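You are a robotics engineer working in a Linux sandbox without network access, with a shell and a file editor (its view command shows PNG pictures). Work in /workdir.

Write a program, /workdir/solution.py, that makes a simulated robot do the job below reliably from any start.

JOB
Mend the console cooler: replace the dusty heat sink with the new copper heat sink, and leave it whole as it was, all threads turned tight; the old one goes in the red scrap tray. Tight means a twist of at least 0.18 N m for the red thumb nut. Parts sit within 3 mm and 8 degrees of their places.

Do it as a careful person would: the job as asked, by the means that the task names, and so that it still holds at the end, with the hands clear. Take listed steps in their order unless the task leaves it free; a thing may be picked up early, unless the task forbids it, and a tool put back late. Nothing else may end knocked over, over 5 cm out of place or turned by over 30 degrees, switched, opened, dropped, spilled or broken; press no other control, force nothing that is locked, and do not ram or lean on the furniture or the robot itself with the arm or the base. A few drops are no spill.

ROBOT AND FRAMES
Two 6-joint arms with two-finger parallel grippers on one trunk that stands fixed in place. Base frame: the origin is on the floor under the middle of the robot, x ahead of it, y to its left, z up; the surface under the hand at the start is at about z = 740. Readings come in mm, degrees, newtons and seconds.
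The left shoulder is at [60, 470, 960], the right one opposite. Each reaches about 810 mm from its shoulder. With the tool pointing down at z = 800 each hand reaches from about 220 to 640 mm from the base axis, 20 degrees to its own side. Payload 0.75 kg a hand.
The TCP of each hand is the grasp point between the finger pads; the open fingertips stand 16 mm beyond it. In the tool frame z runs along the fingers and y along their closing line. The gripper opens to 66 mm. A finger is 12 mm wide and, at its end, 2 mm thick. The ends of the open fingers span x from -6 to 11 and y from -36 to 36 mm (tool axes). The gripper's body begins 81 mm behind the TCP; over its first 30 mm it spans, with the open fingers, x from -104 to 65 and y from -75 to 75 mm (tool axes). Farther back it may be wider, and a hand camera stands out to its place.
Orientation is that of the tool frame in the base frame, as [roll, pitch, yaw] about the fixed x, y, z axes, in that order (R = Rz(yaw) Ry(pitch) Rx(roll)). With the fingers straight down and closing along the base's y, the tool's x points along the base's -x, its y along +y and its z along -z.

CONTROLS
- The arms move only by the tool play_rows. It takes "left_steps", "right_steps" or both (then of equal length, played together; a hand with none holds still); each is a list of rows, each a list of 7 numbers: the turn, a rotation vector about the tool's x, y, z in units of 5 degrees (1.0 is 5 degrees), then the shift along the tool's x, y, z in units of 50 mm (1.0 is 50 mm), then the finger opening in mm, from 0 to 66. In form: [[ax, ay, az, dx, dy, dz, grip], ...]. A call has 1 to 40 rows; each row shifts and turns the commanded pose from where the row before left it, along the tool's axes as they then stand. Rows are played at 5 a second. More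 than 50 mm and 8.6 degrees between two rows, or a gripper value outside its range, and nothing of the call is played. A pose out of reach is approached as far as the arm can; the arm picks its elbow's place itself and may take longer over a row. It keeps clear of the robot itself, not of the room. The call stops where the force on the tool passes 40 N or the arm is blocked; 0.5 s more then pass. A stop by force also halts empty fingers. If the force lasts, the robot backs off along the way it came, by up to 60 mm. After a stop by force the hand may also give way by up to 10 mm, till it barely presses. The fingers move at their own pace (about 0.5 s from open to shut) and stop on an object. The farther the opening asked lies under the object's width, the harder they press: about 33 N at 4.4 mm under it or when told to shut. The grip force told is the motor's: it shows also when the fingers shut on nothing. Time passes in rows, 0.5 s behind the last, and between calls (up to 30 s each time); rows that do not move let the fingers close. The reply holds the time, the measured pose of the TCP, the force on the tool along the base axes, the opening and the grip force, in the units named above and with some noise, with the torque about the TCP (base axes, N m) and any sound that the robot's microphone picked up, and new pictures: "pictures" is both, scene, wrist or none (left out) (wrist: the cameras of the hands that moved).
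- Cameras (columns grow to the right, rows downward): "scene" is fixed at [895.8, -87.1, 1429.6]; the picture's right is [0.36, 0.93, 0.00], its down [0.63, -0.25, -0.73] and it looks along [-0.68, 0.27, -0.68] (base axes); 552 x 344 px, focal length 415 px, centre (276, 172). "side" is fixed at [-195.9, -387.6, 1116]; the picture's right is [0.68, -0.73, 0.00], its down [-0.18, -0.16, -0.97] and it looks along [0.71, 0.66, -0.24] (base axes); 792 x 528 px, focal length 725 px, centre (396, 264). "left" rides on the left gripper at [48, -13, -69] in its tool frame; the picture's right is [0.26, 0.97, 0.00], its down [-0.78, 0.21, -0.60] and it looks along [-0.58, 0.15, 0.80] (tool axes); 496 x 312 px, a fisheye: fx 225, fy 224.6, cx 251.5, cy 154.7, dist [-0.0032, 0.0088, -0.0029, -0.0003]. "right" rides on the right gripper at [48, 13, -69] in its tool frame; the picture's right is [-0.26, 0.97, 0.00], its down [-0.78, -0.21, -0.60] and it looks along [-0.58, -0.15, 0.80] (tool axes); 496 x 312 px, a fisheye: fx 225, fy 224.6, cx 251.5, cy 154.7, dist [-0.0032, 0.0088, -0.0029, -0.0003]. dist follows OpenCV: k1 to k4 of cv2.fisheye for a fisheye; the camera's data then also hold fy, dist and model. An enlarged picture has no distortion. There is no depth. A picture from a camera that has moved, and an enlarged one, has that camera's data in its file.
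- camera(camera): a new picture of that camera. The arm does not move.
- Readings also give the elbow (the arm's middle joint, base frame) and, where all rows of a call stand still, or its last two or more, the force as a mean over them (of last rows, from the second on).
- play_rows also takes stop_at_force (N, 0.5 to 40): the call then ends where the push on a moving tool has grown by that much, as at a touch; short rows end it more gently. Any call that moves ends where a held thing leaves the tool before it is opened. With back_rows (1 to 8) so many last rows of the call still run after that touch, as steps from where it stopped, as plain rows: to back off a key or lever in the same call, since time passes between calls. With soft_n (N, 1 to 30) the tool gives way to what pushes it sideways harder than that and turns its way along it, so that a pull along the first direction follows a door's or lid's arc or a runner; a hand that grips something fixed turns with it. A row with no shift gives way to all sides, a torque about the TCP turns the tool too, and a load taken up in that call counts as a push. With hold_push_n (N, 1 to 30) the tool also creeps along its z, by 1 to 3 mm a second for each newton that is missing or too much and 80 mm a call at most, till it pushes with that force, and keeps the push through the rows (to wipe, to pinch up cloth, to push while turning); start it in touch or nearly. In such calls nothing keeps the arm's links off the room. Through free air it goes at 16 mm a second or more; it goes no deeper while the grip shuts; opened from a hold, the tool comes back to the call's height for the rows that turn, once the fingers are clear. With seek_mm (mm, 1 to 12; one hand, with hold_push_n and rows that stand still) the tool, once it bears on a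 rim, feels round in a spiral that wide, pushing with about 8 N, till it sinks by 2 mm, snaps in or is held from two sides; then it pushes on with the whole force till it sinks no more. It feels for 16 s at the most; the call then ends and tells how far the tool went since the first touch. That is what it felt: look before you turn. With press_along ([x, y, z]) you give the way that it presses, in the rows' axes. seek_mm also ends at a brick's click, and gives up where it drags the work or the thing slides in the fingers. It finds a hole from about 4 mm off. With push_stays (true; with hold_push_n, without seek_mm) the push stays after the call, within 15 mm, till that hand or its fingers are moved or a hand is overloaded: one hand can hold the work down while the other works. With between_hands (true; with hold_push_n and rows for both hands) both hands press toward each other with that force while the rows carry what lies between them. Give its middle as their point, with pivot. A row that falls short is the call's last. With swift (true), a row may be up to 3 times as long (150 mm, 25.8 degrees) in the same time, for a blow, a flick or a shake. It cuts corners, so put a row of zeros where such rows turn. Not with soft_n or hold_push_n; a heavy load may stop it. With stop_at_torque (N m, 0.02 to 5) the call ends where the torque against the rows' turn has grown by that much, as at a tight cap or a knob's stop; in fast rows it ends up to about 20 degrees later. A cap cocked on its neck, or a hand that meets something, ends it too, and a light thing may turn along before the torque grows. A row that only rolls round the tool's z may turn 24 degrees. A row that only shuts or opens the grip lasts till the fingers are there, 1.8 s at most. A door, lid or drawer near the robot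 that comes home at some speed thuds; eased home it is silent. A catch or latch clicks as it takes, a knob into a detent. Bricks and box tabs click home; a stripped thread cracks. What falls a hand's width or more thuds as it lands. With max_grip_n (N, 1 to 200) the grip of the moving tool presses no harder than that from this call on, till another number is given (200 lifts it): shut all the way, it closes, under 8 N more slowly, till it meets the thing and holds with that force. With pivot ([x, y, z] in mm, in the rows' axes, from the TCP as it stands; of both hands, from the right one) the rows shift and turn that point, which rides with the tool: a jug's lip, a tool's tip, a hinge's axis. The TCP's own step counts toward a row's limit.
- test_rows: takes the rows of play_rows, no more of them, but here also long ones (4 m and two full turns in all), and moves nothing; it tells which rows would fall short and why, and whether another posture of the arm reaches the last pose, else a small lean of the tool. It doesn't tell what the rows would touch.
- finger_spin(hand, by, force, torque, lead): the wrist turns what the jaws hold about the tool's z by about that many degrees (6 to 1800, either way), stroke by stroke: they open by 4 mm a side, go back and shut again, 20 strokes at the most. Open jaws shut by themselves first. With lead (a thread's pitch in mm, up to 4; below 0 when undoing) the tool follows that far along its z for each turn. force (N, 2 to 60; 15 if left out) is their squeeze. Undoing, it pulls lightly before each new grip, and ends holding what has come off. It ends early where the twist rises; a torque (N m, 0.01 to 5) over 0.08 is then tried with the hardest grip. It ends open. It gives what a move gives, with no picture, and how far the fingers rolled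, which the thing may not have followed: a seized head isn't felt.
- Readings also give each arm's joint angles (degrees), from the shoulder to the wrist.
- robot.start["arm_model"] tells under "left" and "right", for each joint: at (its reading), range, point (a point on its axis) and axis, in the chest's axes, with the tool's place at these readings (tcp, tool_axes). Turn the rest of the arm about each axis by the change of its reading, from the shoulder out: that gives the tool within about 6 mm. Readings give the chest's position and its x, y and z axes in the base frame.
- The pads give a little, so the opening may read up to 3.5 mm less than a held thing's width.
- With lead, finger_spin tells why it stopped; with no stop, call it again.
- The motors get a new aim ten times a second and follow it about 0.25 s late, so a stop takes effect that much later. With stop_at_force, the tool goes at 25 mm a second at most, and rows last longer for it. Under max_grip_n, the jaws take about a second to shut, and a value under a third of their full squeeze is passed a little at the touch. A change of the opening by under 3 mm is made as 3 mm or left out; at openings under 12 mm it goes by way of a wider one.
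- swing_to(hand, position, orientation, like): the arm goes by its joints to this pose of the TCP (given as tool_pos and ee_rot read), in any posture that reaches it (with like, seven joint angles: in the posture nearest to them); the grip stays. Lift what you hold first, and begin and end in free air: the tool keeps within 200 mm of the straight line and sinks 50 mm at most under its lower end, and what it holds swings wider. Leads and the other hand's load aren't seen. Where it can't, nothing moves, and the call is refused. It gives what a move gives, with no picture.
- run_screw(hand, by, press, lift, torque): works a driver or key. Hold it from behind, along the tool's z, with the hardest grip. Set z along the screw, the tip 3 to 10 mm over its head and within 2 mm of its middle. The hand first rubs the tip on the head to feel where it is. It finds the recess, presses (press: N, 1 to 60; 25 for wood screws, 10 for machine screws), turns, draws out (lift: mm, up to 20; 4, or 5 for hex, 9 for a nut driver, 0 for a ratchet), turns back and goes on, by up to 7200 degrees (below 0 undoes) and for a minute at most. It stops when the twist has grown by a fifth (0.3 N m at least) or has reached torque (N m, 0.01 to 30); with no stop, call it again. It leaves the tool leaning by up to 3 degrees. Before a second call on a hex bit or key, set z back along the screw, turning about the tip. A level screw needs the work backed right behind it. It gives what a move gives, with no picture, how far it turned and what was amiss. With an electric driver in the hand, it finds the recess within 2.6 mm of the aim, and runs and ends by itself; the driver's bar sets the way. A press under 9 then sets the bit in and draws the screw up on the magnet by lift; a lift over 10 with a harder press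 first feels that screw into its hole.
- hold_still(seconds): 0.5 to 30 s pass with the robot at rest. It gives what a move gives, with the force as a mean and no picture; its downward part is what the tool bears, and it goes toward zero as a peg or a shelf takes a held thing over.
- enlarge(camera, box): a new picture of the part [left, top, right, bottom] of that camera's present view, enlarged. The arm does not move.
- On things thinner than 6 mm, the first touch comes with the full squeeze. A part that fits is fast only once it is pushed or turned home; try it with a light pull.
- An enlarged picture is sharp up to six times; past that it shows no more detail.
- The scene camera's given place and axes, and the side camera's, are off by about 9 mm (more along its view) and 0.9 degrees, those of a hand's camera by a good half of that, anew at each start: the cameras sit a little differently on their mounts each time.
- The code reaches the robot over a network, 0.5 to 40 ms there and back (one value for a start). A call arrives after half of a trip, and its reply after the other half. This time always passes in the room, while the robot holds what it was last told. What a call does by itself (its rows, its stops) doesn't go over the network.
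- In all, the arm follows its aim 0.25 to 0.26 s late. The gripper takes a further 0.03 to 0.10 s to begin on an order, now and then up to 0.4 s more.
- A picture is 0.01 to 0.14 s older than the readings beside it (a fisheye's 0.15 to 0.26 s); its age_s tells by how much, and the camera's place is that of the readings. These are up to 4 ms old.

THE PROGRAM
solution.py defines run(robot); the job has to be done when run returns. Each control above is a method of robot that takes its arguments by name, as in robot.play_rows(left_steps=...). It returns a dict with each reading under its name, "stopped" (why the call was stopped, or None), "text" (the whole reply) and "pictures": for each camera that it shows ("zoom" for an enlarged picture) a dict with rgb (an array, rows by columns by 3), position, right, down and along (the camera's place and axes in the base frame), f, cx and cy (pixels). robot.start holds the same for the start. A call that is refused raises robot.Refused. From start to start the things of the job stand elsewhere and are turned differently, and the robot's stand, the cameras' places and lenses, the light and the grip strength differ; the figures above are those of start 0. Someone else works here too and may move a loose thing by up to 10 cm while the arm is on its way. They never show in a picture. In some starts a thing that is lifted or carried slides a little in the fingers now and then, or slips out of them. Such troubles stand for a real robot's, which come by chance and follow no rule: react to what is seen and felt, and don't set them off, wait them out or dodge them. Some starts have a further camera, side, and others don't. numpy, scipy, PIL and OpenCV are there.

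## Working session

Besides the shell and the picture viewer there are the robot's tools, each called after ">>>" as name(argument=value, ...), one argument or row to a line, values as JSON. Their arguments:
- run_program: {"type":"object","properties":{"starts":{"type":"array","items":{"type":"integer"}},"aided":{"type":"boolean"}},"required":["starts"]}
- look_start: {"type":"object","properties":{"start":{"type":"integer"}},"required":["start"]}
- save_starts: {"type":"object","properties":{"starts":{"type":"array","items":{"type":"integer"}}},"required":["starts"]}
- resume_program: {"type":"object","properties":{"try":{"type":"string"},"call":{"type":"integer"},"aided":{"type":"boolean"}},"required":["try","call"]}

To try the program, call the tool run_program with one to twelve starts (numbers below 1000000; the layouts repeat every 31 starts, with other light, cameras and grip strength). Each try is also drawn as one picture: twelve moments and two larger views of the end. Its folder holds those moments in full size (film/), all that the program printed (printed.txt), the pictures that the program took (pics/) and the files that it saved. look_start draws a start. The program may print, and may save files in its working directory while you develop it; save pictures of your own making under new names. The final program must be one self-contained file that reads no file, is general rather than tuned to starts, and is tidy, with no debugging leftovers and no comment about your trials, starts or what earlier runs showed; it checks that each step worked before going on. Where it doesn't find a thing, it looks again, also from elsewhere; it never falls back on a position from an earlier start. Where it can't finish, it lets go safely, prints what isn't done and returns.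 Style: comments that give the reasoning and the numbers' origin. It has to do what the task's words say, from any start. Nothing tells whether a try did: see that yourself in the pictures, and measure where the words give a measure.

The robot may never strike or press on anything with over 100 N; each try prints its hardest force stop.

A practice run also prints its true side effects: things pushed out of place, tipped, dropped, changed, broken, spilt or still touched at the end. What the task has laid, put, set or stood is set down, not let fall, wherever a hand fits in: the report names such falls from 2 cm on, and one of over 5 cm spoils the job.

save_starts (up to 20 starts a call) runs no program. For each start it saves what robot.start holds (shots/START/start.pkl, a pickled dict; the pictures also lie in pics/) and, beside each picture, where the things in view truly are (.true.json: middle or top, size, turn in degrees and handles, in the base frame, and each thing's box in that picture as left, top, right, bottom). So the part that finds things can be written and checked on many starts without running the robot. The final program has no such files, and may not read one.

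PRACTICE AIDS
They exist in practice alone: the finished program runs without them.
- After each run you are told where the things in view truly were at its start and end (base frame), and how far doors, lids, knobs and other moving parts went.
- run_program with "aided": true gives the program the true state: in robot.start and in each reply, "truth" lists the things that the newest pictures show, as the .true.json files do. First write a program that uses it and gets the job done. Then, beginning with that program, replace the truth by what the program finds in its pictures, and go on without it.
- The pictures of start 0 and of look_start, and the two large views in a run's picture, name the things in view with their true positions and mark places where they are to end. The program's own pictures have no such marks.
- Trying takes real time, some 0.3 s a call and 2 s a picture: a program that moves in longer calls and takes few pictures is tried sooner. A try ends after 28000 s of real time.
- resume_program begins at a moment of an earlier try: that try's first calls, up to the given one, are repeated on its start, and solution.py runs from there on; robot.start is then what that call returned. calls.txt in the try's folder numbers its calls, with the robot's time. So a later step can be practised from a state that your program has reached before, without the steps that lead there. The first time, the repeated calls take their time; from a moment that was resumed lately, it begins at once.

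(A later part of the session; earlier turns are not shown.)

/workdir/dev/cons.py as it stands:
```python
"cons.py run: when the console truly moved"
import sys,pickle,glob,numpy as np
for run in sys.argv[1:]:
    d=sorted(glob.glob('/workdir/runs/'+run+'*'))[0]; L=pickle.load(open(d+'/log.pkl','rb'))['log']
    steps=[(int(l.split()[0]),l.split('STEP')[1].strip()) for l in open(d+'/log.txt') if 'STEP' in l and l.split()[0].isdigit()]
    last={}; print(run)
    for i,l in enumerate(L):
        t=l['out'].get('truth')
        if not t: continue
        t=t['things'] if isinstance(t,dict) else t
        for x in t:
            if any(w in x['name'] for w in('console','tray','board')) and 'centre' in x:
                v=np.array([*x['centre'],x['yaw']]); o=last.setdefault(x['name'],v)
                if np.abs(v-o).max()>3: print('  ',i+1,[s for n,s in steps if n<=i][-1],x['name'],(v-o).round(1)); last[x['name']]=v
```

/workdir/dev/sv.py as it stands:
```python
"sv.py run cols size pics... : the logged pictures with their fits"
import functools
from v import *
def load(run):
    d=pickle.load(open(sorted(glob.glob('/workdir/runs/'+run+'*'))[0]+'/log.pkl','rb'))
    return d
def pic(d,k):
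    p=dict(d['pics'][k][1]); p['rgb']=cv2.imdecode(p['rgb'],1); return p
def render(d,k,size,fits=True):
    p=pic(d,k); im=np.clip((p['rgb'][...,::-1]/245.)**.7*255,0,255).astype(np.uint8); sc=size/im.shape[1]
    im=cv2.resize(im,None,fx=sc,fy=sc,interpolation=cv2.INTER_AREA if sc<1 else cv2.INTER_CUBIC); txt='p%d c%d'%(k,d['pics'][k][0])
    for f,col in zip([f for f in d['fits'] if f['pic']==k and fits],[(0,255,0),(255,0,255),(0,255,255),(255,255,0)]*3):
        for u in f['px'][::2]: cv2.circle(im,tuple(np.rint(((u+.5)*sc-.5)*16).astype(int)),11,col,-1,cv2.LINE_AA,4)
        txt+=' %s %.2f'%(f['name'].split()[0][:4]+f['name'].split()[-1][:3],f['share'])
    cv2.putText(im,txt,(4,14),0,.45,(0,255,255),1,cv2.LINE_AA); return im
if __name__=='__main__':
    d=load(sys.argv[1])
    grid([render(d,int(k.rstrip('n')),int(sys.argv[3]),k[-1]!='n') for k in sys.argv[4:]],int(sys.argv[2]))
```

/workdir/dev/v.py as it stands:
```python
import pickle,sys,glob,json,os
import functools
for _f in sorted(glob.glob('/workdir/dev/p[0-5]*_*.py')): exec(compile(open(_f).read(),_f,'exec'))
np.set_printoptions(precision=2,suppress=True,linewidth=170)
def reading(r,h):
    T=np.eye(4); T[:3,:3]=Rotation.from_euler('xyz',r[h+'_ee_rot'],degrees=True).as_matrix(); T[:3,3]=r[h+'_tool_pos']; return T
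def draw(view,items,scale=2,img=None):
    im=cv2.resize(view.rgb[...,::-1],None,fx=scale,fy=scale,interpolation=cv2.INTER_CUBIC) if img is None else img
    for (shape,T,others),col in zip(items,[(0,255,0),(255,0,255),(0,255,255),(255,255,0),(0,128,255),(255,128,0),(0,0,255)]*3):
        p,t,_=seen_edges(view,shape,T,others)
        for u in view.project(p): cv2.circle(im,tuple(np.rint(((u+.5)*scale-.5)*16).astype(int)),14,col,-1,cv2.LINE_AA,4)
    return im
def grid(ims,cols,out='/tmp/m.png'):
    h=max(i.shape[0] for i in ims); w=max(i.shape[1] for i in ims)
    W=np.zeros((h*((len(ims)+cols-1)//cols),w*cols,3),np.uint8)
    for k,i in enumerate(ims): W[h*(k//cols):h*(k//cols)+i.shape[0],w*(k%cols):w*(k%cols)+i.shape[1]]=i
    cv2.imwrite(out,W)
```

>>> run_program(
  starts=[342,344,347,354,355,358,359,361,363,366,369,371],
  aided=true,
)

```text
start 342: the program ran to its end; ended at 1187 s after 913 calls; force stops 0; side effects: none; picture: runs/052_start342/film.png
truly, at the start (base frame, mm): open games console middle [392.0, -117.0, 801.0], turned -140.0 degrees; copper heat sink middle [290.0, -320.0, 768.0], turned -74.0 degrees; blue air collar middle [396.0, -121.0, 813.0], turned -140.0 degrees; processor fan middle [396.0, -121.0, 822.0], turned -140.0 degrees; clamp bar middle [396.0, -121.0, 834.0], turned -140.0 degrees; red thumb nut middle [432.0, -90.0, 846.0], turned -140.0 degrees; red thumb nut middle [359.0, -152.0, 846.0], turned -140.0 degrees; dusty heat sink middle [396.0, -121.0, 787.0], turned -140.0 degrees; scrap tray top [571.0, -6.0, 756.0], turned -138.0 degrees; beige job board middle [354.0, -130.0, 746.0], turned -138.0 degrees; red scrap tray middle [571.0, -6.0, 766.0], turned -138.0 degrees; console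 cooler leaflet middle [527.0, -369.0, 873.0], turned -130.0 degrees
truly, at the end (base frame, mm): open games console middle [389.0, -121.0, 801.0], turned -140.0 degrees; copper heat sink middle [393.0, -124.0, 787.0], turned -140.0 degrees; blue air collar middle [393.0, -125.0, 813.0], turned -140.0 degrees; processor fan middle [393.0, -124.0, 822.0], turned -141.0 degrees; clamp bar middle [393.0, -124.0, 834.0], turned -140.0 degrees; red thumb nut middle [430.0, -94.0, 846.0], turned 81.0 degrees; red thumb nut middle [356.0, -155.0, 846.0], turned 37.0 degrees; dusty heat sink middle [574.0, -4.0, 772.0], turned -137.0 degrees; scrap tray top [571.0, -6.0, 756.0], turned -138.0 degrees; console cooler leaflet middle [527.0, -369.0, 873.0], turned -130.0 degrees; beige job board middle [353.0, -131.0, 746.0], turned -138.0 degrees
done
cpu 65.085211465

start 344: the program ran to its end; ended at 1138 s after 899 calls; force stops 0; side effects: none; picture: runs/052_start344/film.png
truly, at the start (base frame, mm): open games console middle [430.0, -160.0, 801.0], turned -146.0 degrees; copper heat sink middle [322.0, -398.0, 768.0], turned 125.0 degrees; blue air collar middle [433.0, -164.0, 813.0], turned -146.0 degrees; processor fan middle [433.0, -164.0, 822.0], turned -146.0 degrees; clamp bar middle [433.0, -164.0, 834.0], turned -146.0 degrees; red thumb nut middle [472.0, -137.0, 846.0], turned -146.0 degrees; red thumb nut middle [393.0, -191.0, 846.0], turned -146.0 degrees; dusty heat sink middle [433.0, -164.0, 787.0], turned -146.0 degrees; scrap tray top [641.0, -77.0, 756.0], turned -140.0 degrees; console cooler leaflet middle [611.0, -430.0, 873.0], turned -144.0 degrees; beige job board middle [418.0, -193.0, 746.0], turned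 -140.0 degrees; red scrap tray middle [641.0, -77.0, 766.0], turned -140.0 degrees
truly, at the end (base frame, mm): open games console middle [428.0, -164.0, 801.0], turned -148.0 degrees; copper heat sink middle [431.0, -168.0, 787.0], turned -148.0 degrees; blue air collar middle [431.0, -168.0, 813.0], turned -148.0 degrees; processor fan middle [431.0, -168.0, 822.0], turned -148.0 degrees; clamp bar middle [431.0, -168.0, 834.0], turned -148.0 degrees; red thumb nut middle [471.0, -143.0, 846.0], turned -62.0 degrees; red thumb nut middle [390.0, -194.0, 846.0], turned 22.0 degrees; dusty heat sink middle [645.0, -75.0, 772.0], turned 130.0 degrees; scrap tray top [641.0, -77.0, 756.0], turned -140.0 degrees; beige job board middle [418.0, -193.0, 746.0], turned -140.0 degrees; console cooler leaflet middle [611.0, -430.0, 873.0], turned -144.0 degrees
done
cpu 47.405758622

start 347: the program ran to its end; ended at 1127 s after 878 calls; force stops 0; side effects: none; picture: runs/052_start347/film.png
truly, at the start (base frame, mm): open games console middle [354.0, -159.0, 801.0], turned -142.0 degrees; copper heat sink middle [266.0, -387.0, 768.0], turned -118.0 degrees; blue air collar middle [357.0, -163.0, 813.0], turned -142.0 degrees; processor fan middle [357.0, -163.0, 822.0], turned -142.0 degrees; clamp bar middle [357.0, -163.0, 834.0], turned -142.0 degrees; red thumb nut middle [395.0, -134.0, 846.0], turned -142.0 degrees; red thumb nut middle [319.0, -193.0, 846.0], turned -142.0 degrees; dusty heat sink middle [357.0, -163.0, 787.0], turned -142.0 degrees; scrap tray top [574.0, -12.0, 756.0], turned -136.0 degrees; beige job board middle [360.0, -144.0, 746.0], turned -136.0 degrees; red scrap tray middle [574.0, -12.0, 766.0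], turned -136.0 degrees; console cooler leaflet middle [630.0, -347.0, 873.0], turned -124.0 degrees
truly, at the end (base frame, mm): open games console middle [353.0, -160.0, 801.0], turned -143.0 degrees; copper heat sink middle [356.0, -165.0, 787.0], turned -143.0 degrees; blue air collar middle [357.0, -164.0, 813.0], turned -143.0 degrees; processor fan middle [357.0, -164.0, 822.0], turned -143.0 degrees; clamp bar middle [357.0, -165.0, 834.0], turned -143.0 degrees; red thumb nut middle [394.0, -135.0, 846.0], turned -171.0 degrees; red thumb nut middle [318.0, -193.0, 846.0], turned 59.0 degrees; dusty heat sink middle [576.0, -11.0, 772.0], turned 58.0 degrees; scrap tray top [574.0, -12.0, 756.0], turned -136.0 degrees; beige job board middle [360.0, -144.0, 746.0], turned -136.0 degrees; console cooler leaflet middle [630.0, -347.0, 873.0], turned -124.0 degrees
done
cpu 50.74599199

start 354: the program ran to its end; ended at 1159 s after 887 calls; force stops 0; side effects: none; picture: runs/052_start354/film.png
truly, at the start (base frame, mm): open games console middle [364.0, 104.0, 801.0], turned -94.0 degrees; copper heat sink middle [377.0, -57.0, 768.0], turned 144.0 degrees; blue air collar middle [369.0, 104.0, 813.0], turned -94.0 degrees; processor fan middle [369.0, 104.0, 822.0], turned -94.0 degrees; clamp bar middle [369.0, 104.0, 834.0], turned -94.0 degrees; red thumb nut middle [372.0, 151.0, 846.0], turned -94.0 degrees; red thumb nut middle [366.0, 56.0, 846.0], turned -94.0 degrees; dusty heat sink middle [369.0, 104.0, 787.0], turned -94.0 degrees; scrap tray top [429.0, 297.0, 756.0], turned -91.0 degrees; beige job board middle [368.0, 53.0, 746.0], turned -91.0 degrees; red scrap tray middle [429.0, 297.0, 766.0],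 turned -91.0 degrees; console cooler leaflet middle [676.0, 103.0, 873.0], turned -99.0 degrees
truly, at the end (base frame, mm): open games console middle [358.0, 107.0, 801.0], turned -93.0 degrees; copper heat sink middle [363.0, 107.0, 787.0], turned 87.0 degrees; blue air collar middle [364.0, 106.0, 813.0], turned -93.0 degrees; processor fan middle [364.0, 106.0, 822.0], turned -93.0 degrees; clamp bar middle [364.0, 107.0, 834.0], turned -93.0 degrees; red thumb nut middle [366.0, 155.0, 846.0], turned 50.0 degrees; red thumb nut middle [360.0, 59.0, 846.0], turned -34.0 degrees; dusty heat sink middle [431.0, 297.0, 772.0], turned -31.0 degrees; scrap tray top [430.0, 297.0, 756.0], turned -91.0 degrees; red scrap tray middle [430.0, 297.0, 766.0], turned -91.0 degrees
Trying again: the fan is not where it was
done
cpu 63.713410923

start 355: the program ran to its end; ended at 1298 s after 1008 calls; force stops 0; side effects: none; picture: runs/052_start355/film.png
truly, at the start (base frame, mm): open games console middle [360.0, 49.0, 801.0], turned -102.0 degrees; copper heat sink middle [444.0, -133.0, 768.0], turned -115.0 degrees; blue air collar middle [365.0, 48.0, 813.0], turned -102.0 degrees; processor fan middle [365.0, 48.0, 822.0], turned -102.0 degrees; clamp bar middle [365.0, 48.0, 834.0], turned -102.0 degrees; red thumb nut middle [375.0, 95.0, 846.0], turned -102.0 degrees; red thumb nut middle [355.0, 1.0, 846.0], turned -102.0 degrees; dusty heat sink middle [365.0, 48.0, 787.0], turned -102.0 degrees; scrap tray top [416.0, 264.0, 756.0], turned -88.0 degrees; beige job board middle [369.0, 17.0, 746.0], turned -88.0 degrees; red scrap tray middle [416.0, 264.0, 766.0], turned -88.0 degrees; console cooler leaflet middle [689.0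, 21.0, 873.0], turned -96.0 degrees
truly, at the end (base frame, mm): open games console middle [355.0, 53.0, 801.0], turned -102.0 degrees; copper heat sink middle [360.0, 51.0, 787.0], turned 78.0 degrees; blue air collar middle [360.0, 52.0, 813.0], turned -102.0 degrees; processor fan middle [360.0, 52.0, 822.0], turned -102.0 degrees; clamp bar middle [360.0, 51.0, 834.0], turned -102.0 degrees; red thumb nut middle [370.0, 98.0, 846.0], turned 64.0 degrees; red thumb nut middle [349.0, 5.0, 846.0], turned -17.0 degrees; dusty heat sink middle [417.0, 262.0, 772.0], turned -28.0 degrees; scrap tray top [417.0, 264.0, 756.0], turned -88.0 degrees; red scrap tray middle [417.0, 264.0, 766.0], turned -88.0 degrees
Trying again: the clamp bar is not where it was
done
cpu 65.000096871

start 358: the program ran to its end; ended at 1191 s after 900 calls; force stops 0; side effects: none; picture: runs/052_start358/film.png
truly, at the start (base frame, mm): open games console middle [361.0, -135.0, 801.0], turned -133.0 degrees; copper heat sink middle [258.0, -269.0, 768.0], turned -37.0 degrees; blue air collar middle [365.0, -138.0, 813.0], turned -133.0 degrees; processor fan middle [365.0, -138.0, 822.0], turned -133.0 degrees; clamp bar middle [365.0, -138.0, 834.0], turned -133.0 degrees; red thumb nut middle [397.0, -103.0, 846.0], turned -133.0 degrees; red thumb nut middle [332.0, -174.0, 846.0], turned -133.0 degrees; dusty heat sink middle [365.0, -138.0, 787.0], turned -133.0 degrees; scrap tray top [553.0, -36.0, 756.0], turned -135.0 degrees; red scrap tray middle [553.0, -36.0, 766.0], turned -135.0 degrees; beige job board middle [340.0, -169.0, 746.0], turned -135.0 degrees; console cooler leaflet middle [562.0, -399.0, 873.0], turned -152.0 degrees
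truly, at the end (base frame, mm): open games console middle [360.0, -136.0, 801.0], turned -133.0 degrees; copper heat sink middle [364.0, -139.0, 787.0], turned 47.0 degrees; blue air collar middle [364.0, -139.0, 813.0], turned -133.0 degrees; processor fan middle [365.0, -138.0, 822.0], turned -133.0 degrees; clamp bar middle [365.0, -139.0, 834.0], turned -133.0 degrees; red thumb nut middle [397.0, -104.0, 846.0], turned 125.0 degrees; red thumb nut middle [331.0, -174.0, 846.0], turned 60.0 degrees; dusty heat sink middle [557.0, -32.0, 772.0], turned 60.0 degrees; scrap tray top [553.0, -36.0, 756.0], turned -135.0 degrees; console cooler leaflet middle [562.0, -399.0, 873.0], turned -152.0 degrees; beige job board middle [340.0, -169.0, 746.0], turned -135.0 degrees
done
cpu 57.818957049

start 359: the program ran to its end; ended at 1270 s after 987 calls; force stops 1, the hardest at 55 N; side effects: none; picture: runs/052_start359/film.png
truly, at the start (base frame, mm): open games console middle [455.0, 57.0, 801.0], turned -86.0 degrees; copper heat sink middle [534.0, -162.0, 768.0], turned -96.0 degrees; blue air collar middle [460.0, 58.0, 813.0], turned -86.0 degrees; processor fan middle [460.0, 58.0, 822.0], turned -86.0 degrees; clamp bar middle [460.0, 58.0, 834.0], turned -86.0 degrees; red thumb nut middle [457.0, 106.0, 846.0], turned -86.0 degrees; red thumb nut middle [464.0, 10.0, 846.0], turned -86.0 degrees; dusty heat sink middle [460.0, 58.0, 787.0], turned -86.0 degrees; scrap tray top [517.0, 301.0, 756.0], turned -91.0 degrees; beige job board middle [459.0, 56.0, 746.0], turned -91.0 degrees; red scrap tray middle [517.0, 301.0, 766.0], turned -91.0 degrees
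truly, at the end (base frame, mm): open games console middle [440.0, 75.0, 801.0], turned -105.0 degrees; copper heat sink middle [444.0, 73.0, 787.0], turned -105.0 degrees; blue air collar middle [444.0, 73.0, 813.0], turned -105.0 degrees; processor fan middle [445.0, 73.0, 822.0], turned -105.0 degrees; clamp bar middle [445.0, 74.0, 834.0], turned -105.0 degrees; red thumb nut middle [457.0, 120.0, 846.0], turned 120.0 degrees; red thumb nut middle [432.0, 27.0, 846.0], turned -123.0 degrees; dusty heat sink middle [520.0, 301.0, 772.0], turned -15.0 degrees; scrap tray top [517.0, 301.0, 756.0], turned -91.0 degrees; red scrap tray middle [517.0, 301.0, 766.0], turned -91.0 degrees
Trying again: the left arm was stopped in row 3 (left hand): the force on the tool passed its limit at 55 N (the readings are from after the stop); the commanded pose is now the measured one
done
cpu 60.904343527

start 361: the program ran to its end; ended at 1317 s after 978 calls; force stops 0; side effects: none; picture: runs/052_start361/film.png
truly, at the start (base frame, mm): open games console middle [366.0, 26.0, 801.0], turned -94.0 degrees; copper heat sink middle [431.0, -177.0, 768.0], turned 122.0 degrees; blue air collar middle [371.0, 26.0, 813.0], turned -94.0 degrees; processor fan middle [371.0, 26.0, 822.0], turned -94.0 degrees; clamp bar middle [371.0, 26.0, 834.0], turned -94.0 degrees; red thumb nut middle [374.0, 74.0, 846.0], turned -94.0 degrees; red thumb nut middle [367.0, -22.0, 846.0], turned -94.0 degrees; dusty heat sink middle [371.0, 26.0, 787.0], turned -94.0 degrees; scrap tray top [411.0, 225.0, 756.0], turned -92.0 degrees; beige job board middle [347.0, -18.0, 746.0], turned -92.0 degrees; console cooler leaflet middle [628.0, -9.0, 873.0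], turned -97.0 degrees; red scrap tray middle [411.0, 225.0, 766.0], turned -92.0 degrees
truly, at the end (base frame, mm): open games console middle [363.0, 25.0, 801.0], turned -94.0 degrees; copper heat sink middle [369.0, 25.0, 787.0], turned 86.0 degrees; blue air collar middle [369.0, 26.0, 813.0], turned -94.0 degrees; processor fan middle [369.0, 26.0, 822.0], turned -94.0 degrees; clamp bar middle [369.0, 26.0, 834.0], turned -94.0 degrees; red thumb nut middle [372.0, 73.0, 846.0], turned 74.0 degrees; red thumb nut middle [365.0, -23.0, 846.0], turned -19.0 degrees; dusty heat sink middle [412.0, 222.0, 772.0], turned -32.0 degrees; scrap tray top [411.0, 225.0, 756.0], turned -92.0 degrees; red scrap tray middle [411.0, 225.0, 766.0], turned -92.0 degrees
done
cpu 57.202652312

start 363: the program ran to its end; ended at 1344 s after 986 calls; force stops 0; side effects: none; picture: runs/052_start363/film.png
truly, at the start (base frame, mm): open games console middle [357.0, 28.0, 801.0], turned -87.0 degrees; copper heat sink middle [464.0, -182.0, 768.0], turned 62.0 degrees; blue air collar middle [362.0, 28.0, 813.0], turned -87.0 degrees; processor fan middle [362.0, 28.0, 822.0], turned -87.0 degrees; clamp bar middle [362.0, 28.0, 834.0], turned -87.0 degrees; red thumb nut middle [359.0, 76.0, 846.0], turned -87.0 degrees; red thumb nut middle [365.0, -20.0, 846.0], turned -87.0 degrees; dusty heat sink middle [362.0, 28.0, 787.0], turned -87.0 degrees; scrap tray top [419.0, 282.0, 756.0], turned -89.0 degrees; red scrap tray middle [419.0, 282.0, 766.0], turned -89.0 degrees; beige job board middle [367.0, 36.0, 746.0], turned -89.0 degrees; console cooler leaflet middle [663.0, 105.0, 873.0], turned -93.0 degrees
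truly, at the end (base frame, mm): open games console middle [353.0, 31.0, 801.0], turned -86.0 degrees; copper heat sink middle [358.0, 31.0, 787.0], turned 94.0 degrees; blue air collar middle [358.0, 31.0, 813.0], turned -86.0 degrees; processor fan middle [359.0, 31.0, 822.0], turned -86.0 degrees; clamp bar middle [358.0, 30.0, 834.0], turned -86.0 degrees; red thumb nut middle [354.0, 79.0, 846.0], turned -58.0 degrees; red thumb nut middle [362.0, -17.0, 846.0], turned 40.0 degrees; dusty heat sink middle [419.0, 283.0, 772.0], turned -29.0 degrees; scrap tray top [420.0, 282.0, 756.0], turned -89.0 degrees; red scrap tray middle [420.0, 282.0, 766.0], turned -89.0 degrees
Trying again: the copper heat sink is not where it was
Trying again: the first thumb nut is not where it was
done
cpu 75.52364695499999

start 366: the program ran to its end; ended at 1151 s after 904 calls; force stops 0; side effects: none; picture: runs/052_start366/film.png
truly, at the start (base frame, mm): open games console middle [351.0, -133.0, 801.0], turned -138.0 degrees; copper heat sink middle [244.0, -445.0, 768.0], turned 140.0 degrees; blue air collar middle [355.0, -136.0, 813.0], turned -138.0 degrees; processor fan middle [355.0, -136.0, 822.0], turned -138.0 degrees; clamp bar middle [355.0, -136.0, 834.0], turned -138.0 degrees; red thumb nut middle [390.0, -104.0, 846.0], turned -138.0 degrees; red thumb nut middle [319.0, -169.0, 846.0], turned -138.0 degrees; dusty heat sink middle [355.0, -136.0, 787.0], turned -138.0 degrees; scrap tray top [540.0, -41.0, 756.0], turned -134.0 degrees; console cooler leaflet middle [569.0, -383.0, 873.0], turned -134.0 degrees; beige job board middle [331.0, -181.0, 746.0], turned -134.0 degrees; red scrap tray middle [540.0, -41.0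, 766.0], turned -134.0 degrees
truly, at the end (base frame, mm): open games console middle [350.0, -134.0, 801.0], turned -138.0 degrees; copper heat sink middle [353.0, -138.0, 787.0], turned -138.0 degrees; blue air collar middle [354.0, -137.0, 813.0], turned -138.0 degrees; processor fan middle [354.0, -137.0, 822.0], turned -138.0 degrees; clamp bar middle [354.0, -138.0, 834.0], turned -138.0 degrees; red thumb nut middle [389.0, -106.0, 846.0], turned 99.0 degrees; red thumb nut middle [318.0, -170.0, 846.0], turned 82.0 degrees; dusty heat sink middle [540.0, -41.0, 772.0], turned 17.0 degrees; scrap tray top [540.0, -41.0, 756.0], turned -133.0 degrees; console cooler leaflet middle [569.0, -383.0, 873.0], turned -134.0 degrees; beige job board middle [332.0, -181.0, 746.0], turned -134.0 degrees
done
cpu 56.291335673999995

start 369: the program ran to its end; ended at 1489 s after 1110 calls; force stops 0; side effects: none; picture: runs/052_start369/film.png
truly, at the start (base frame, mm): open games console middle [371.0, 30.0, 801.0], turned -94.0 degrees; copper heat sink middle [500.0, -135.0, 768.0], turned 157.0 degrees; blue air collar middle [376.0, 29.0, 813.0], turned -94.0 degrees; processor fan middle [376.0, 29.0, 822.0], turned -94.0 degrees; clamp bar middle [376.0, 29.0, 834.0], turned -94.0 degrees; red thumb nut middle [379.0, 77.0, 846.0], turned -94.0 degrees; red thumb nut middle [373.0, -19.0, 846.0], turned -94.0 degrees; dusty heat sink middle [376.0, 29.0, 787.0], turned -94.0 degrees; scrap tray top [424.0, 274.0, 756.0], turned -86.0 degrees; beige job board middle [388.0, 26.0, 746.0], turned -86.0 degrees; red scrap tray middle [424.0, 274.0, 766.0], turned -86.0 degrees; console cooler leaflet middle [680.0, 95.0, 873.0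], turned -95.0 degrees
truly, at the end (base frame, mm): open games console middle [368.0, 31.0, 801.0], turned -93.0 degrees; copper heat sink middle [373.0, 31.0, 787.0], turned 87.0 degrees; blue air collar middle [374.0, 31.0, 813.0], turned -93.0 degrees; processor fan middle [374.0, 32.0, 822.0], turned -93.0 degrees; clamp bar middle [374.0, 31.0, 834.0], turned -93.0 degrees; red thumb nut middle [375.0, 79.0, 846.0], turned -25.0 degrees; red thumb nut middle [371.0, -17.0, 846.0], turned 52.0 degrees; dusty heat sink middle [428.0, 273.0, 772.0], turned -26.0 degrees; scrap tray top [424.0, 274.0, 756.0], turned -86.0 degrees; red scrap tray middle [424.0, 274.0, 766.0], turned -86.0 degrees
Trying again: the clamp bar is not where it was
Trying again: the copper heat sink is not where it was
Trying again: the air collar is not where it was
done
cpu 122.148952973

start 371: the program ran to its end; ended at 1240 s after 979 calls; force stops 0; side effects: console nut0 is still touched; picture: runs/052_start371/film.png
truly, at the start (base frame, mm): open games console middle [405.0, -120.0, 801.0], turned -114.0 degrees; copper heat sink middle [354.0, -320.0, 768.0], turned 79.0 degrees; blue air collar middle [409.0, -122.0, 813.0], turned -114.0 degrees; processor fan middle [409.0, -122.0, 822.0], turned -114.0 degrees; clamp bar middle [409.0, -122.0, 834.0], turned -114.0 degrees; red thumb nut middle [428.0, -78.0, 846.0], turned -114.0 degrees; red thumb nut middle [390.0, -166.0, 846.0], turned -114.0 degrees; dusty heat sink middle [409.0, -122.0, 787.0], turned -114.0 degrees; scrap tray top [595.0, 49.0, 756.0], turned -126.0 degrees; console cooler leaflet middle [608.0, -374.0, 873.0], turned -133.0 degrees; beige job board middle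 [406.0, -116.0, 746.0], turned -126.0 degrees; red scrap tray middle [595.0, 49.0, 766.0], turned -126.0 degrees
truly, at the end (base frame, mm): open games console middle [406.0, -120.0, 801.0], turned -113.0 degrees; copper heat sink middle [411.0, -121.0, 787.0], turned 67.0 degrees; blue air collar middle [411.0, -121.0, 813.0], turned -113.0 degrees; processor fan middle [412.0, -121.0, 822.0], turned -113.0 degrees; clamp bar middle [411.0, -121.0, 834.0], turned -113.0 degrees; red thumb nut middle [391.0, -166.0, 846.0], turned 75.0 degrees; red thumb nut middle [429.0, -78.0, 846.0], turned 89.0 degrees; dusty heat sink middle [600.0, 46.0, 772.0], turned -126.0 degrees; scrap tray top [595.0, 49.0, 756.0], turned -126.0 degrees; beige job board middle [406.0, -116.0, 746.0], turned -126.0 degrees; console cooler leaflet middle [608.0, -374.0, 873.0], turned -133.0 degrees; red scrap tray middle [595.0, 49.0, 766.0], turned -126.0 degrees
Trying again: the first thumb nut is not where it was
Trying again: the second thumb nut is not where it was
Trying again: the second thumb nut is not where it was
Trying again: the second thumb nut is not where it was
Trying again: the second thumb nut is not where it was
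Trying again: the second thumb nut is not where it was
Trying again: the second thumb nut is not where it was
Trying again: the second thumb nut is not where it was
Trying again: the second thumb nut is not where it was
Trying again: the second thumb nut is not where it was
screw on the second thumb nut
^^^^^^^^^^^^^^^^^^^^^^^^^^^^^^^^^^^
  File "solution.py", line 1793, in stroke
    self.grip_nut(nut, force)
    ~~~~~~~~~~~~~^^^^^^^^^^^^
  File "solution.py", line 1786, in grip_nut
    raise Trouble(f'the fingers missed the {nut.name}')
<run_path>.Trouble: the fingers missed the second thumb nut

cpu 64.85189612100001
```

```bash
cd /workdir/runs; awk '/STEP screw on the first/,0' 052_start371/log.txt | cut -c1-300 | head -110
```

```text
 565   741 STEP screw on the first thumb nut
 565   741   plan first thumb nut right lean 0 [434. -77. 839.] -24 True
 569   746   fit p71 first thumb nut 0.60 214 moved [ 0.5 -0.5  1.8 -0.2  0.4 -0.3]
 572   749   fit p72 first thumb nut 0.63 212 moved [-0.4 -0.1  0.  -0.1  0.1  0. ]
 576   753   lower None 2:2.1(0.4,0.4)4 0:0.1(1.5,0.8)3
 584   760   grip 26.3 19.1 [2.6, 0.7, 0.9] [ 391.2 -414.2  763.2]
 585   761   lift miss [0.2 0.1 1. ] [4.4, 1.5, -5.8] 26.3
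 586   762   lift miss [ 0.1 -0.1  0.6] [3.9, 1.6, -6.6] 26.3
 587   762   lift miss [-0.3  0.1  0. ] [5.1, 0.6, -5.8] 26.3
 588   764   lift miss [0.3 0.4 0.2] [0.4, 0.2, -6.9] 26.3
 590   768    TEXT stopped in row 13 (right hand): the held thing left the tool; the commanded pose is now the measured one ['heard: thud']
 590   768 RECOVER the first thumb nut is not where it was | console 405 -120 801 y-114 t0; copper 410 -121 787 y66 t0; collar 409 -122 813 y-114 t0; fan 409 -122 822 y-114 t0; bar 409 -121 834 y-113 t0; nut 334 -119 776 y14 t176; nut 430 -355 747 y48 t0; dusty  600 46 772 y-126 t0; tray 595 49 766 
 592   771   lift miss [-0.6  0.   5.3] [0.4, 1.4, -4.5] 12.1
 597   774   fit p73 console 0.90 698 moved [-0.1  0.2  0.3 -0.  -0.1  0.1]
 597   774   fit p73 first thumb nut 0.24 218 moved [-0.9  0.9 -0.3 -0.1 -0.1 -0. ]
 601   779   cand p74 first thumb nut [('0.52', 432, -348), ('0.51', 339, -118), ('0.28', 341, -144), ('0.27', 534, -63), ('0.03', 540, 11), ('0.03', 560, -3)]
 603   780   fit p75 first thumb nut 0.69 222 moved [-0.1 -1.5  8.6  2.2  2.3  0.1]
 603   780   plan first thumb nut right lean 0 [434. -76. 839.] -24 True
 607   786   fit p76 first thumb nut 0.62 214 moved [ 3.5 -4.  -5.8 -0.3 -0.9  0.1]
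 610   788   fit p77 first thumb nut 0.55 211 moved [-0.4  0.3 -0.7 -0.4  0.   0. ]
 614   792   lower None 2:1.5(-0.6,-0.3)5 0:0.1(-0.4,-0.5)4
 616   794   grip 26.8 18.9 [3.3, 1.1, -0.5] [ 435.8 -354.9  761.7]
 617   795   lift miss [-0.3  0.6 -0.5] [5.1, 1.6, -6.4] 26.8
 618   796   lift miss [ 1.3 -0.1  1.3] [-0.1, -0.1, -6.2] 26.8
 619   797   lift miss [ 0.7 -0.1  0.3] [0.9, 0.9, -6.7] 26.8
 620   798   lift miss [0.4 0.7 0.8] [2.3, 0.8, -6.1] 26.8
 624   804   held p78 first thumb nut 0.64 186 moved [ 0.3  0.7 -1.1  0.   0.2  0. ]
 624   804   fit p78 console 0.92 368 moved [ 0.3 -0.2 -0.2 -0.1  0.1 -0.1]
 636   815   lower 4.2 12:12.5(0.3,0.5)2 10:10.9(-0.2,-0.7)0 8.9:10.9(0.1,1.1)-0 6.9:7.0(0.0,-0.6)3 4.9:6.7(0.5,-0.0)-0 2.9:4.3(0.7,0.4)10 0.9:4.4(0.6,0.5)2 -1.1:4.2(0.7,0.5)10
 640   819   fit p79 console 0.92 584 moved [-0.3  0.4 -0.3  0.1  0.   0. ]
 640   819   fit p79 first thumb nut 0.62 212 moved [-0.5  0.2 -0.4 -0.1  0.  -0. ]
 644   827   fit p80 console 0.86 637 moved [ 0.1 -0.5 -0.1 -0.2 -0.   0. ]
 651   834   grip 27.0 9.1 [2.1, 3.4, 0.0] [434.  -77.3 863.3]
 652   838   rolled to 166 26.6 [0.06, 0.14, 0.03] [1.7, 3.7, 0.0] [434.  -77.7 863.3]
 655   843   fit p81 console 0.86 568 moved [ 0.1  0.5  0.1 -0.   0.  -0. ]
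 655   843   fit p81 first thumb nut 0.65 212 moved [ 0.  -0.3  0.   0.1 -0.  -0. ]
 655   843   rise 5.4 -> 5.0
 660   848   grip 26.6 9.4 [0.1, 0.6, 1.0] [433.5 -77.3 864.8]
 661   851   rolled to 165 26.6 [0.07, -0.18, 0.04] [-0.8, -0.8, 0.1] [434.  -77.5 864.3]
 664   856   fit p82 console 0.85 561 moved [ 0.  -0.3 -0.3 -0.  -0.   0. ]
 664   856   fit p82 first thumb nut 0.65 212 moved [-0.  -0.5 -0.  -0.   0.1  0. ]
 664   856   rise 4.5 -> 4.1
 667   860   grip 26.6 9.7 [5.4, 5.7, 1.9] [434.4 -76.8 861.7]
 668   863   rolled to 165 26.6 [-0.11, 0.15, 0.03] [-3.6, -4.4, 0.0] [434.3 -76.7 861.2]
 671   868   fit p83 console 0.86 564 moved [ 0.1  0.1 -0.   0.  -0.   0. ]
 671   868   fit p83 first thumb nut 0.72 212 moved [ 0.3 -0.6 -0.3 -0.1  0.1 -0. ]
 671   868   rise 3.3 -> 3.1
 675   872   grip 26.6 9.4 [-4.6, -5.7, 0.9] [435.3 -76.1 861.3]
 676   876   rolled to 165 26.6 [-0.2, 0.09, 0.06] [-1.0, -1.7, 0.1] [434.6 -76.  860.8]
 679   881   fit p84 console 0.86 566 moved [ 0.2 -0.2  0.1 -0.1  0.   0.1]
 679   881   fit p84 first thumb nut 0.66 213 moved [-0.2 -0.3  0.4 -0.1  0.2  0. ]
 679   881   rise 3.1 -> 2.2
 682   884   grip 26.6 9.3 [3.0, 4.4, -0.6] [434.3 -77.  860.7]
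 683   888   rolled to 165 26.6 [-0.05, 0.03, 0.03] [-2.0, -2.1, 0.3] [434.3 -76.7 860.4]
 686   892   fit p85 console 0.85 567 moved [-0.1  0.   0.   0.  -0.  -0.1]
 686   892   fit p85 first thumb nut 0.67 212 moved [ 0.2 -0.2  0.1  0.  -0.  -0. ]
 686   892   rise 1.9 -> 1.3
 691   898   grip 26.6 10.0 [0.2, 0.2, -0.9] [434.3 -76.6 859.2]
 695   905   fit p86 console 0.86 555 moved [ 0.1 -0.2 -0.  -0.   0.   0. ]
 695   905   fit p86 first thumb nut 0.67 212 moved [-0.1 -0.1  0.4  0.1  0.  -0. ]
 695   905   rise 1.3 -> 0.5
 700   910   grip 26.6 32.9 [7.6, 7.4, 2.7] [434.4 -76.7 859.5]
 719   930   fit p87 console 0.88 502 moved [-0.1  0.3  0.2  0.2  0.  -0. ]
 719   930   fit p87 first thumb nut 0.64 212 moved [ 0.1 -0.  -0.7 -0.1 -0.  -0. ]
 719   930   rise -0.3 -> 0.0
 720   932   twist first thumb nut -164:0.06 -161:0.03 -157:0.02 -153:0.05 -141:0.08 -129:0.08 -117:0.06 -105:0.09 -93:0.08 -81:0.07 -69:0.07 -57:0.05 -45:0.07 -33:0.08 -21:0.08 -9:0.06 3:0.06 15:0.08 27:0.08
 720   932 STEP screw on the second thumb nut
 720   932   plan second thumb nut right lean 0 [ 396. -165.  839.] -114 True
 724   937   fit p88 second thumb nut 0.08 214 moved [ 2.2 -2.1 -0.1 -0.1 -0.1 -0. ]
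 724   937 RECOVER the second thumb nut is not where it was | console 405 -120 801 y-114 t0; copper 410 -121 787 y66 t0; collar 409 -122 813 y-114 t0; fan 409 -122 822 y-114 t0; bar 409 -121 834 y-113 t0; nut 334 -119 776 y14 t176; nut 428 -78 846 y89 t0; dusty  600 46 772 y-126 t0; tray 595 49 766 
 725   939   lift miss [0.9 0.3 3.4] [0.4, -0.6, -6.5] 65.5
 730   945   cand p89 second thumb nut [('0.26', 343, -176), ('0.14', 340, -134), ('0.02', 420, -153), ('0.02', 325, -159), ('0.02', 355, -156), ('0.02', 393, -173)]
 732   946   fit p90 second thumb nut 0.45 221 moved [-3.2 -1.   2.5 -0.1  3.   0.4]
 732   946   plan second thumb nut right lean 0 [ 396. -165.  839.] -114 True
 736   952   fit p91 second thumb nut 0.32 213 moved [  1.1 -11.1  -5.7  -2.3   2.4  -0.6]
 736   952 RECOVER the second thumb nut is not where it was | console 405 -120 801 y-114 t0; copper 410 -121 787 y66 t0; collar 409 -122 813 y-114 t0; fan 409 -122 822 y-114 t0; bar 409 -121 834 y-113 t0; nut 334 -119 776 y14 t176; nut 428 -78 846 y89 t0; dusty  600 46 772 y-126 t0; tray 595 49 766 
 740   955   fit p92 console 0.91 695 moved [-0.2 -0.1  0.3  0.   0.  -0. ]
 740   955   fit p92 second thumb nut 0.35 216 moved [-3.4 -1.1  1.6 -0.   0.1  0. ]
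 744   960   cand p93 second thumb nut [('0.53', 337, -118), ('0.33', 478, -32), ('0.32', 325, -143), ('0.30', 516, -61), ('0.17', 496, -47), ('0.02', 343, -140)]
 746   961   fit p94 second thumb nut 0.56 221 moved [ 0.3 -1.  -0.2 -2.8 -2.6  0.3]
 746   961   plan second thumb nut right lean 0 [ 396. -165.  839.] -144 True
 750   966   fit p95 second thumb nut 0.55 214 moved [-1.5  1.4 -5.3  0.9 -0.1 -0. ]
 753   969   fit p96 second thumb nut 0.55 212 moved [ 0.1 -0.1 -0.4 -0.1  0.1 -0. ]
 757   972   lower None 2:1.2(-0.1,0.3)3 0:-1.4(-0.5,-0.2)3
 759   979   grip 31.7 18.6 [-0.7, -1.1, -0.5] [ 337.1 -116.1  783.4]
 759   979 RECOVER the second thumb nut is not where it was | console 405 -120 801 y-114 t0; copper 410 -121 787 y66 t0; collar 410 -122 813 y-114 t0; fan 410 -122 822 y-114 t0; bar 410 -121 834 y-113 t0; nut 334 -119 776 y16 t176; nut 429 -78 846 y89 t0; dusty  600 46 772 y-126 t0; tray 595 49 766 
 761   982   lift miss [-0.   0.8 -1.8] [-0.8, 0.3, -6.4] 43.6
 766   987   fit p97 console 0.93 677 moved [-0.2  0.   0.1 -0.  -0.  -0. ]
 766   987   fit p97 second thumb nut 0.37 216 moved [-3.2  0.1  1.1 -0.   0.1 -0. ]
 770   992   cand p98 second thumb nut [('0.49', 338, -119), ('0.27', 518, -48), ('0.26', 326, -131), ('0.03', 333, -141), ('0.03', 542, 8), ('0.02', 321, -104)]
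 772   993   fit p99 second thumb nut 0.57 213 moved [ 1.3  0.7 -2.6 -2.7 -3.6 -1.7]
 772   993   plan second thumb nut right lean 0 [ 396. -164.  839.] -144 True
 776   998   fit p100 second thumb nut 0.58 214 moved [ 0.9  0.4 -2.5  0.7 -0.   0. ]
 779  1001   fit p101 second thumb nut 0.55 212 moved [-0.1  0.3 -0.8 -0.1 -0.  -0. ]
 783  1005   lower None 2:2.3(-0.5,1.3)4 0:1.7(0.2,2.2)3
 786  1012   grip 31.5 17.8 [-3.0, -1.6, -3.3] [ 336.7 -116.5  784.5]
 786  1012 RECOVER the second thumb nut is not where it was | console 405 -120 801 y-114 t0; copper 410 -121 787 y66 t0; collar 410 -122 813 y-114 t0; fan 410 -122 822 y-114 t0; bar 410 -121 834 y-113 t0; nut 333 -120 776 y18 t176; nut 429 -78 846 y89 t0; dusty  600 46 772 y-126 t0; tray 595 49 766 
 788  1015   lift miss [-0.   0.7 -0.9] [-0.3, -0.5, -6.2] 43.6
 793  1021   fit p102 console 0.93 669 moved [ 0.   0.  -0.1  0.   0.   0. ]
 793  1021   fit p102 second thumb nut 0.34 216 moved [-3.2 -0.2  1.3 -0.   0.1  0. ]
 797  1025   cand p103 second thumb nut [('0.49', 337, -119), ('0.28', 517, -48), ('0.27', 325, -131), ('0.03', 333, -141), ('0.03', 357, -131), ('0.03', 541, 8)]
 799  1026   fit p104 second thumb nut 0.55 207 moved [ 0.2  0.7 -3.  -2.2  0.4 -1. ]
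 799  1026   plan second thumb nut right lean 0 [ 396. -165.  839.] -144 True
 803  1031   fit p105 second thumb nut 0.54 213 moved [ 0.7  1.2 -1.6 -0.4  1.3  0.5]
 806  1034   fit p106 second thumb nut 0.53 211 moved [ 0.3  0.2 -0.6 -0.1  0.   0. ]
 810  1038   lower None 2:1.3(0.2,0.6)4 0:-0.4(-0.1,-0.1)2
 812  1044   grip 31.0 17.8 [-4.2, -2.7, -1.5] [ 337.2 -118.6  785.6]
 812  1044 RECOVER the second thumb nut is not where it was | console 405 -120 801 y-114 t0; copper 410 -121 787 y66 t0; collar 410 -122 813 y-114 t0; fan 410 -121 822 y-114 t0; bar 410 -121 834 y-113 t0; nut 333 -120 777 y21 t178; nut 429 -78 846 y89 t0; dusty  600 46 772 y-126 t0; tray 595 49 766 
 814  1047   lift miss [ 0.9  0.7 -1.3] [-0.9, -0.1, -6.1] 42.8
 819  1053   fit p107 console 0.92 671 moved [-0.  -0.   0.1 -0.  -0.   0. ]
```

```bash
cd /workdir/runs; grep -B22 -A14 RECOVER 052_start359/log.txt | cut -c1-280; cd ../dev; python3 cons.py 052_start359 | cut -c1-400
```

```text
 289   434   grip 49.0 17.3 [6.2, -7.2, 0.5] [462.9  55.9 835.7]
 290   435   lift miss [-0.8  0.7 -2.6] [-1.7, 0.0, -5.4] 49.0
 291   436   lift miss [-1.1  0.1 -1.7] [8.3, -8.8, -4.4] 49.0
 292   437   lift miss [-1.3  0.5 -4. ] [3.7, -5.0, -5.9] 49.0
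 293   439   lift miss [-1.4  1.1 -4.3] [0.8, -1.3, -5.4] 49.0
 294   440   lift miss [-0.  -0.1 -1. ] [0.3, -1.3, -4.0] 49.0
 298   446   held p42 fan 0.85 334 moved [ 0.6  0.1 -0.9 -0.2  0.1  0. ]
 304   452   lower None 37:37.5(0.5,-0.2)3 29:29.6(0.2,0.0)3 21:21.3(0.4,0.4)3 13:13.7(0.5,0.1)4 5:5.3(-0.5,-0.1)2
 308   456   lower -0.8 2:2.1(-1.6,0.6)3 -1:-0.2(-1.3,0.7)5 -4:-0.8(-0.3,0.3)14 -7:-0.7(-0.4,0.2)2
 310   459 STEP take off the air collar
 310   459   plan air collar left lean 0 [497. 434. 740.] -0 True
 315   466   fit p43 console 0.83 554 moved [-0.1 -0.  -0.   0.1 -0.   0.1]
 319   470   lower None 2:1.2(-0.2,-0.2)3 0:-3.2(-1.0,0.8)2
 323   473   grip 53.0 17.7 [8.0, -7.9, 0.8] [462.3  55.8 823.4]
 324   474   lift miss [-0.5  0.8 -1. ] [5.9, -5.9, -3.7] 53.0
 325   475   lift miss [-0.4  0.7 -2. ] [1.3, -0.9, -6.6] 53.0
 326   477   lift miss [-0.3  0.7 -1.9] [0.9, -0.5, -6.1] 53.0
 327   478   lift miss [-0.6  0.5 -6.1] [5.2, -5.2, -7.8] 53.0
 328   480   lift miss [-0.9  0.2 -8.4] [5.1, -6.0, -10.1] 53.0
 329   482   lift miss [-4.5  0.6 -9.5] [5.6, -5.8, -9.1] 53.0
 330   484   lift miss [ -4.3   3.8 -13.3] [3.9, -4.5, -14.1] 53.4
 332   486    TEXT stopped in row 3 (left hand): the force on the tool passed its limit at 55 N (the readings are from after the stop); the commanded pose is now the measured one []
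 332   486 RECOVER the left arm was stopped in row 3 (left hand): the force on the tool passed its limit at 55 N (the readings are from after the stop); the commanded pose is now the measured one | console 450 74 801 y-103 t0; copper 534 -162 768 y-96 t0; collar 442 68 861 y-78 t
 333   487   lift miss [-0.4 -2.3  3.4] [0.9, -0.8, -3.9] 52.4
 334   488   plan air collar left lean 0 [497. 434. 740.] -0 True
 338   494   held p44 air collar 0.72 438 moved [  6.4  -0.2   4.6  -1.3 -14.7   8.4]
 344   501   lower None 37:38.0(0.8,-0.5)3 29:28.9(0.8,0.2)3 21:21.9(0.4,0.3)2 13:13.2(-0.8,0.4)3 5:5.0(-1.3,0.3)4
 348   505   lower -0.0 2:2.3(-0.4,0.2)3 -1:0.4(-0.2,-0.3)5 -4:-0.0(0.3,-0.2)12 -7:0.4(-0.7,-0.2)-1
 350   508 STEP put the dusty heat sink in the tray
 350   508   plan dusty heat sink left lean 0 [519. 300. 755.] -15 True
 355   515   fit p45 console 0.26 613 moved [ 1.2 -2.5 -0.6  0.1  0.3  0.5]
 355   515   fit p45 console 0.78 616 moved [-13.8  -2.2  -0.   -0.1   0.1 -17.4]
 359   520   lower None 2:2.1(-0.5,0.4)2 0:0.0(-0.4,-0.3)1
 361   522   grip 53.6 18.0 [2.2, -2.4, -1.1] [457.9  69.7 802.4]
 362   523   lift miss [-0.  -0.2 -1.5] [8.6, -7.7, -4.8] 53.6
 363   525   lift miss [-0.1 -0.1 -5.2] [16.4, -18.0, -6.8] 53.6
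 364   526   lift miss [-1.7  1.5 -5.3] [3.8, -2.7, -7.7] 53.6
052_start359
   329 take off the air collar open games console [-4.  4.  0. -1.]
   330 take off the air collar open games console [ 10.   2.   7. -14.]
   331 take off the air collar open games console [-5.  2. -6.  0.]
   332 take off the air collar open games console [-6.  9. -1. -2.]
   744 screw on the first thumb nut open games console [-3.  4.  0.  2.]
   828 screw on the second thumb nut open games console [-5. -2.  0. -2.]
```

```bash
cd /workdir/runs; awk '/STEP screw on the first/,0' 052_start371/log.txt | tail -n +111 | grep -v "lift miss\|cand\|console 0\." | sed -E 's/console [-0-9]+ [-0-9]+ 801.*bar [^;]*;//; s/; dusty.*//' | cut -c1-200 | head -70; cd ../dev; python3 sv.py 052_start371 4 340 93n 94n 95n 96 96n 100n 105n 106n
```

```text
 819  1053   fit p107 second thumb nut 0.35 216 moved [-3.1  0.1  1.4 -0.   0.1  0. ]
 825  1059   fit p109 second thumb nut 0.56 208 moved [ 0.3  0.3 -5.  -1.1 -1.8  0. ]
 825  1059   plan second thumb nut right lean 0 [ 396. -164.  839.] -144 True
 829  1064   fit p110 second thumb nut 0.54 213 moved [ 1.6  0.8 -0.7  1.1  0.4  0. ]
 832  1066   fit p111 second thumb nut 0.58 212 moved [-0.3  1.  -0.1 -0.1 -0.   0. ]
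 836  1070   lower None 2:1.8(0.2,0.4)3 0:-0.5(-0.1,0.4)3
 838  1076   grip 31.0 18.0 [-3.7, -3.0, -1.9] [ 337.4 -118.4  784.6]
 838  1076 RECOVER the second thumb nut is not where it was |  nut 333 -120 776 y22 t178; nut 429 -78 846 y89 t0
 845  1085   fit p112 second thumb nut 0.31 216 moved [-3.3  2.7  0.8  0.   0.2 -0. ]
 851  1091   fit p114 second thumb nut 0.56 207 moved [ 1.3 -0.3 -4.1 -2.  -1.1 -0.3]
 851  1091   plan second thumb nut right lean 0 [ 396. -164.  839.] -144 True
 855  1096   fit p115 second thumb nut 0.52 213 moved [ 0.1  1.5 -1.7  1.6  0.5 -0.3]
 858  1098   fit p116 second thumb nut 0.55 212 moved [ 0.9  0.4  0.1 -0.2  0.1  0. ]
 862  1102   lower None 2:1.8(0.1,-0.1)4 0:-1.2(-0.1,-0.5)4
 864  1104   grip 35.8 19.0 [-1.5, -0.7, -0.3] [ 339.7 -120.4  784. ]
 864  1104 RECOVER the second thumb nut is not where it was |  nut 333 -120 776 y22 t176; nut 429 -78 846 y89 t0
 871  1113   fit p117 second thumb nut 0.34 216 moved [-3.5  1.1 -0.3 -0.   0.1  0. ]
 877  1119   fit p119 second thumb nut 0.56 209 moved [ 1.6  0.7 -5.9 -0.2 -2.   0. ]
 877  1119   plan second thumb nut right lean 3 [ 397. -165.  839.] -144 True
 881  1124   fit p120 second thumb nut 0.53 213 moved [ 1.3  0.9 -0.1  1.1 -1.3 -0.5]
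 884  1126   fit p121 second thumb nut 0.56 211 moved [ 0.6  0.4  0.7 -0.  -0.   0. ]
 888  1130   lower None 2:2.1(-0.9,-0.2)3 0:0.8(-0.5,0.4)3
 890  1137   grip 30.6 19.5 [-2.0, -1.5, -2.8] [ 338.1 -118.   786.5]
 890  1137 RECOVER the second thumb nut is not where it was |  nut 334 -121 776 y22 t177; nut 429 -78 846 y89 t0
 897  1146   fit p122 second thumb nut 0.36 216 moved [-3.4  0.5 -0.5  0.1  0.2 -0. ]
 903  1152   fit p124 second thumb nut 0.57 207 moved [ 2.1  0.8 -5.5 -0.6 -2.7  0.7]
 903  1152   plan second thumb nut right lean 0 [ 397. -165.  839.] -143 True
 907  1156   fit p125 second thumb nut 0.55 206 moved [ 1.6  0.7 -0.3 -1.1  0.   0.7]
 910  1159   fit p126 second thumb nut 0.55 212 moved [ 0.4  0.6  0.1 -0.1  0.   0. ]
 914  1163   lower None 2:1.2(-0.1,-0.3)4 0:-0.8(-0.5,-0.8)4
 916  1169   grip 30.8 18.1 [-0.6, 1.2, 0.0] [ 337.5 -119.6  784.3]
 916  1169 RECOVER the second thumb nut is not where it was |  nut 334 -121 776 y22 t178; nut 429 -78 846 y89 t0
 923  1178   fit p127 second thumb nut 0.35 216 moved [-3.5  1.5  0.3 -0.1  0.2  0. ]
 929  1184   fit p129 second thumb nut 0.56 221 moved [-1.2  0.1 -0.9 -2.6  1.5 -0.3]
 929  1184   plan second thumb nut right lean 0 [ 397. -165.  839.] -53 True
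 933  1190   fit p130 second thumb nut 0.54 214 moved [-0.6  2.2 -5.4  2.8  0.9 -0.5]
 936  1193   fit p131 second thumb nut 0.51 194 moved [-0.2 -0.3  1.1  0.3  0.1  0. ]
 940  1196   lower None 2:2.6(0.9,0.2)2 0:0.4(-0.2,0.2)3
 942  1198   grip 26.3 19.3 [-2.3, -2.9, 0.1] [ 339.2 -119.3  786.9]
 952  1210   held p132 second thumb nut 0.57 167 moved [-0.   1.2 -4.5  0.   0.1  0. ]
 965  1222   lower 6.2 12:11.8(0.5,-0.6)2 10:10.4(1.1,-0.6)3 8.9:9.9(0.8,-0.2)3 6.9:8.1(0.7,0.5)3 4.9:6.5(0.6,0.4)6 2.9:6.2(0.4,0.6)9 0.9:5.7(0.3,0.3)-3
 969  1225   fit p133 second thumb nut 0.52 213 moved [-0.3 -0.4 -7.1 -0.2  0.1 -0. ]
 979  1240    TEXT stopped in row 3 (right hand): the held thing left the tool; the commanded pose is now the measured one []
 979  1240   grip 15.7 2.6 [0.8, 1.1, -0.3] [ 396.4 -165.4  865.7]
 979  1240 Traceback (most recent call last):
  File "solution.py", line 2055, in run
    say('STEP',name); W.persist(*step)
                      ~~~~~~~~~^^^^^^^
  File "solution.py", line 1698, in persist
    raise trouble or Trouble('ten attempts did not do it')
  File "solution.py", line 1694, in persist
    if attempt(*details):
       ~~~~~~~^^^^^^^^^^
  File "solution.py", line 1836, in replace_nut
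    return self.run_down(nut)
           ~~~~~~~~~~~~~^^^^^
  File "solution.py", line 1827, in run_down
    self.stroke(nut, min(left - 180, 2 * END_ROLL), 12)
    ~~~~~~~~~~~^^^^^^^^^^^^^^^^^^^^^^^^^^^^^^^^^^^^^^^^
  File "solution.py", line 1793, in stroke
    self.grip_nut(nut, force)
    ~~~~~~~~~~~~~^^^^^^^^^^^^
  File "solution.py", line 1786, in grip_nut
    raise Trouble(f'the fingers missed the {nut.name}')
<run_path>.Trouble: the fingers missed the second thumb nut
```

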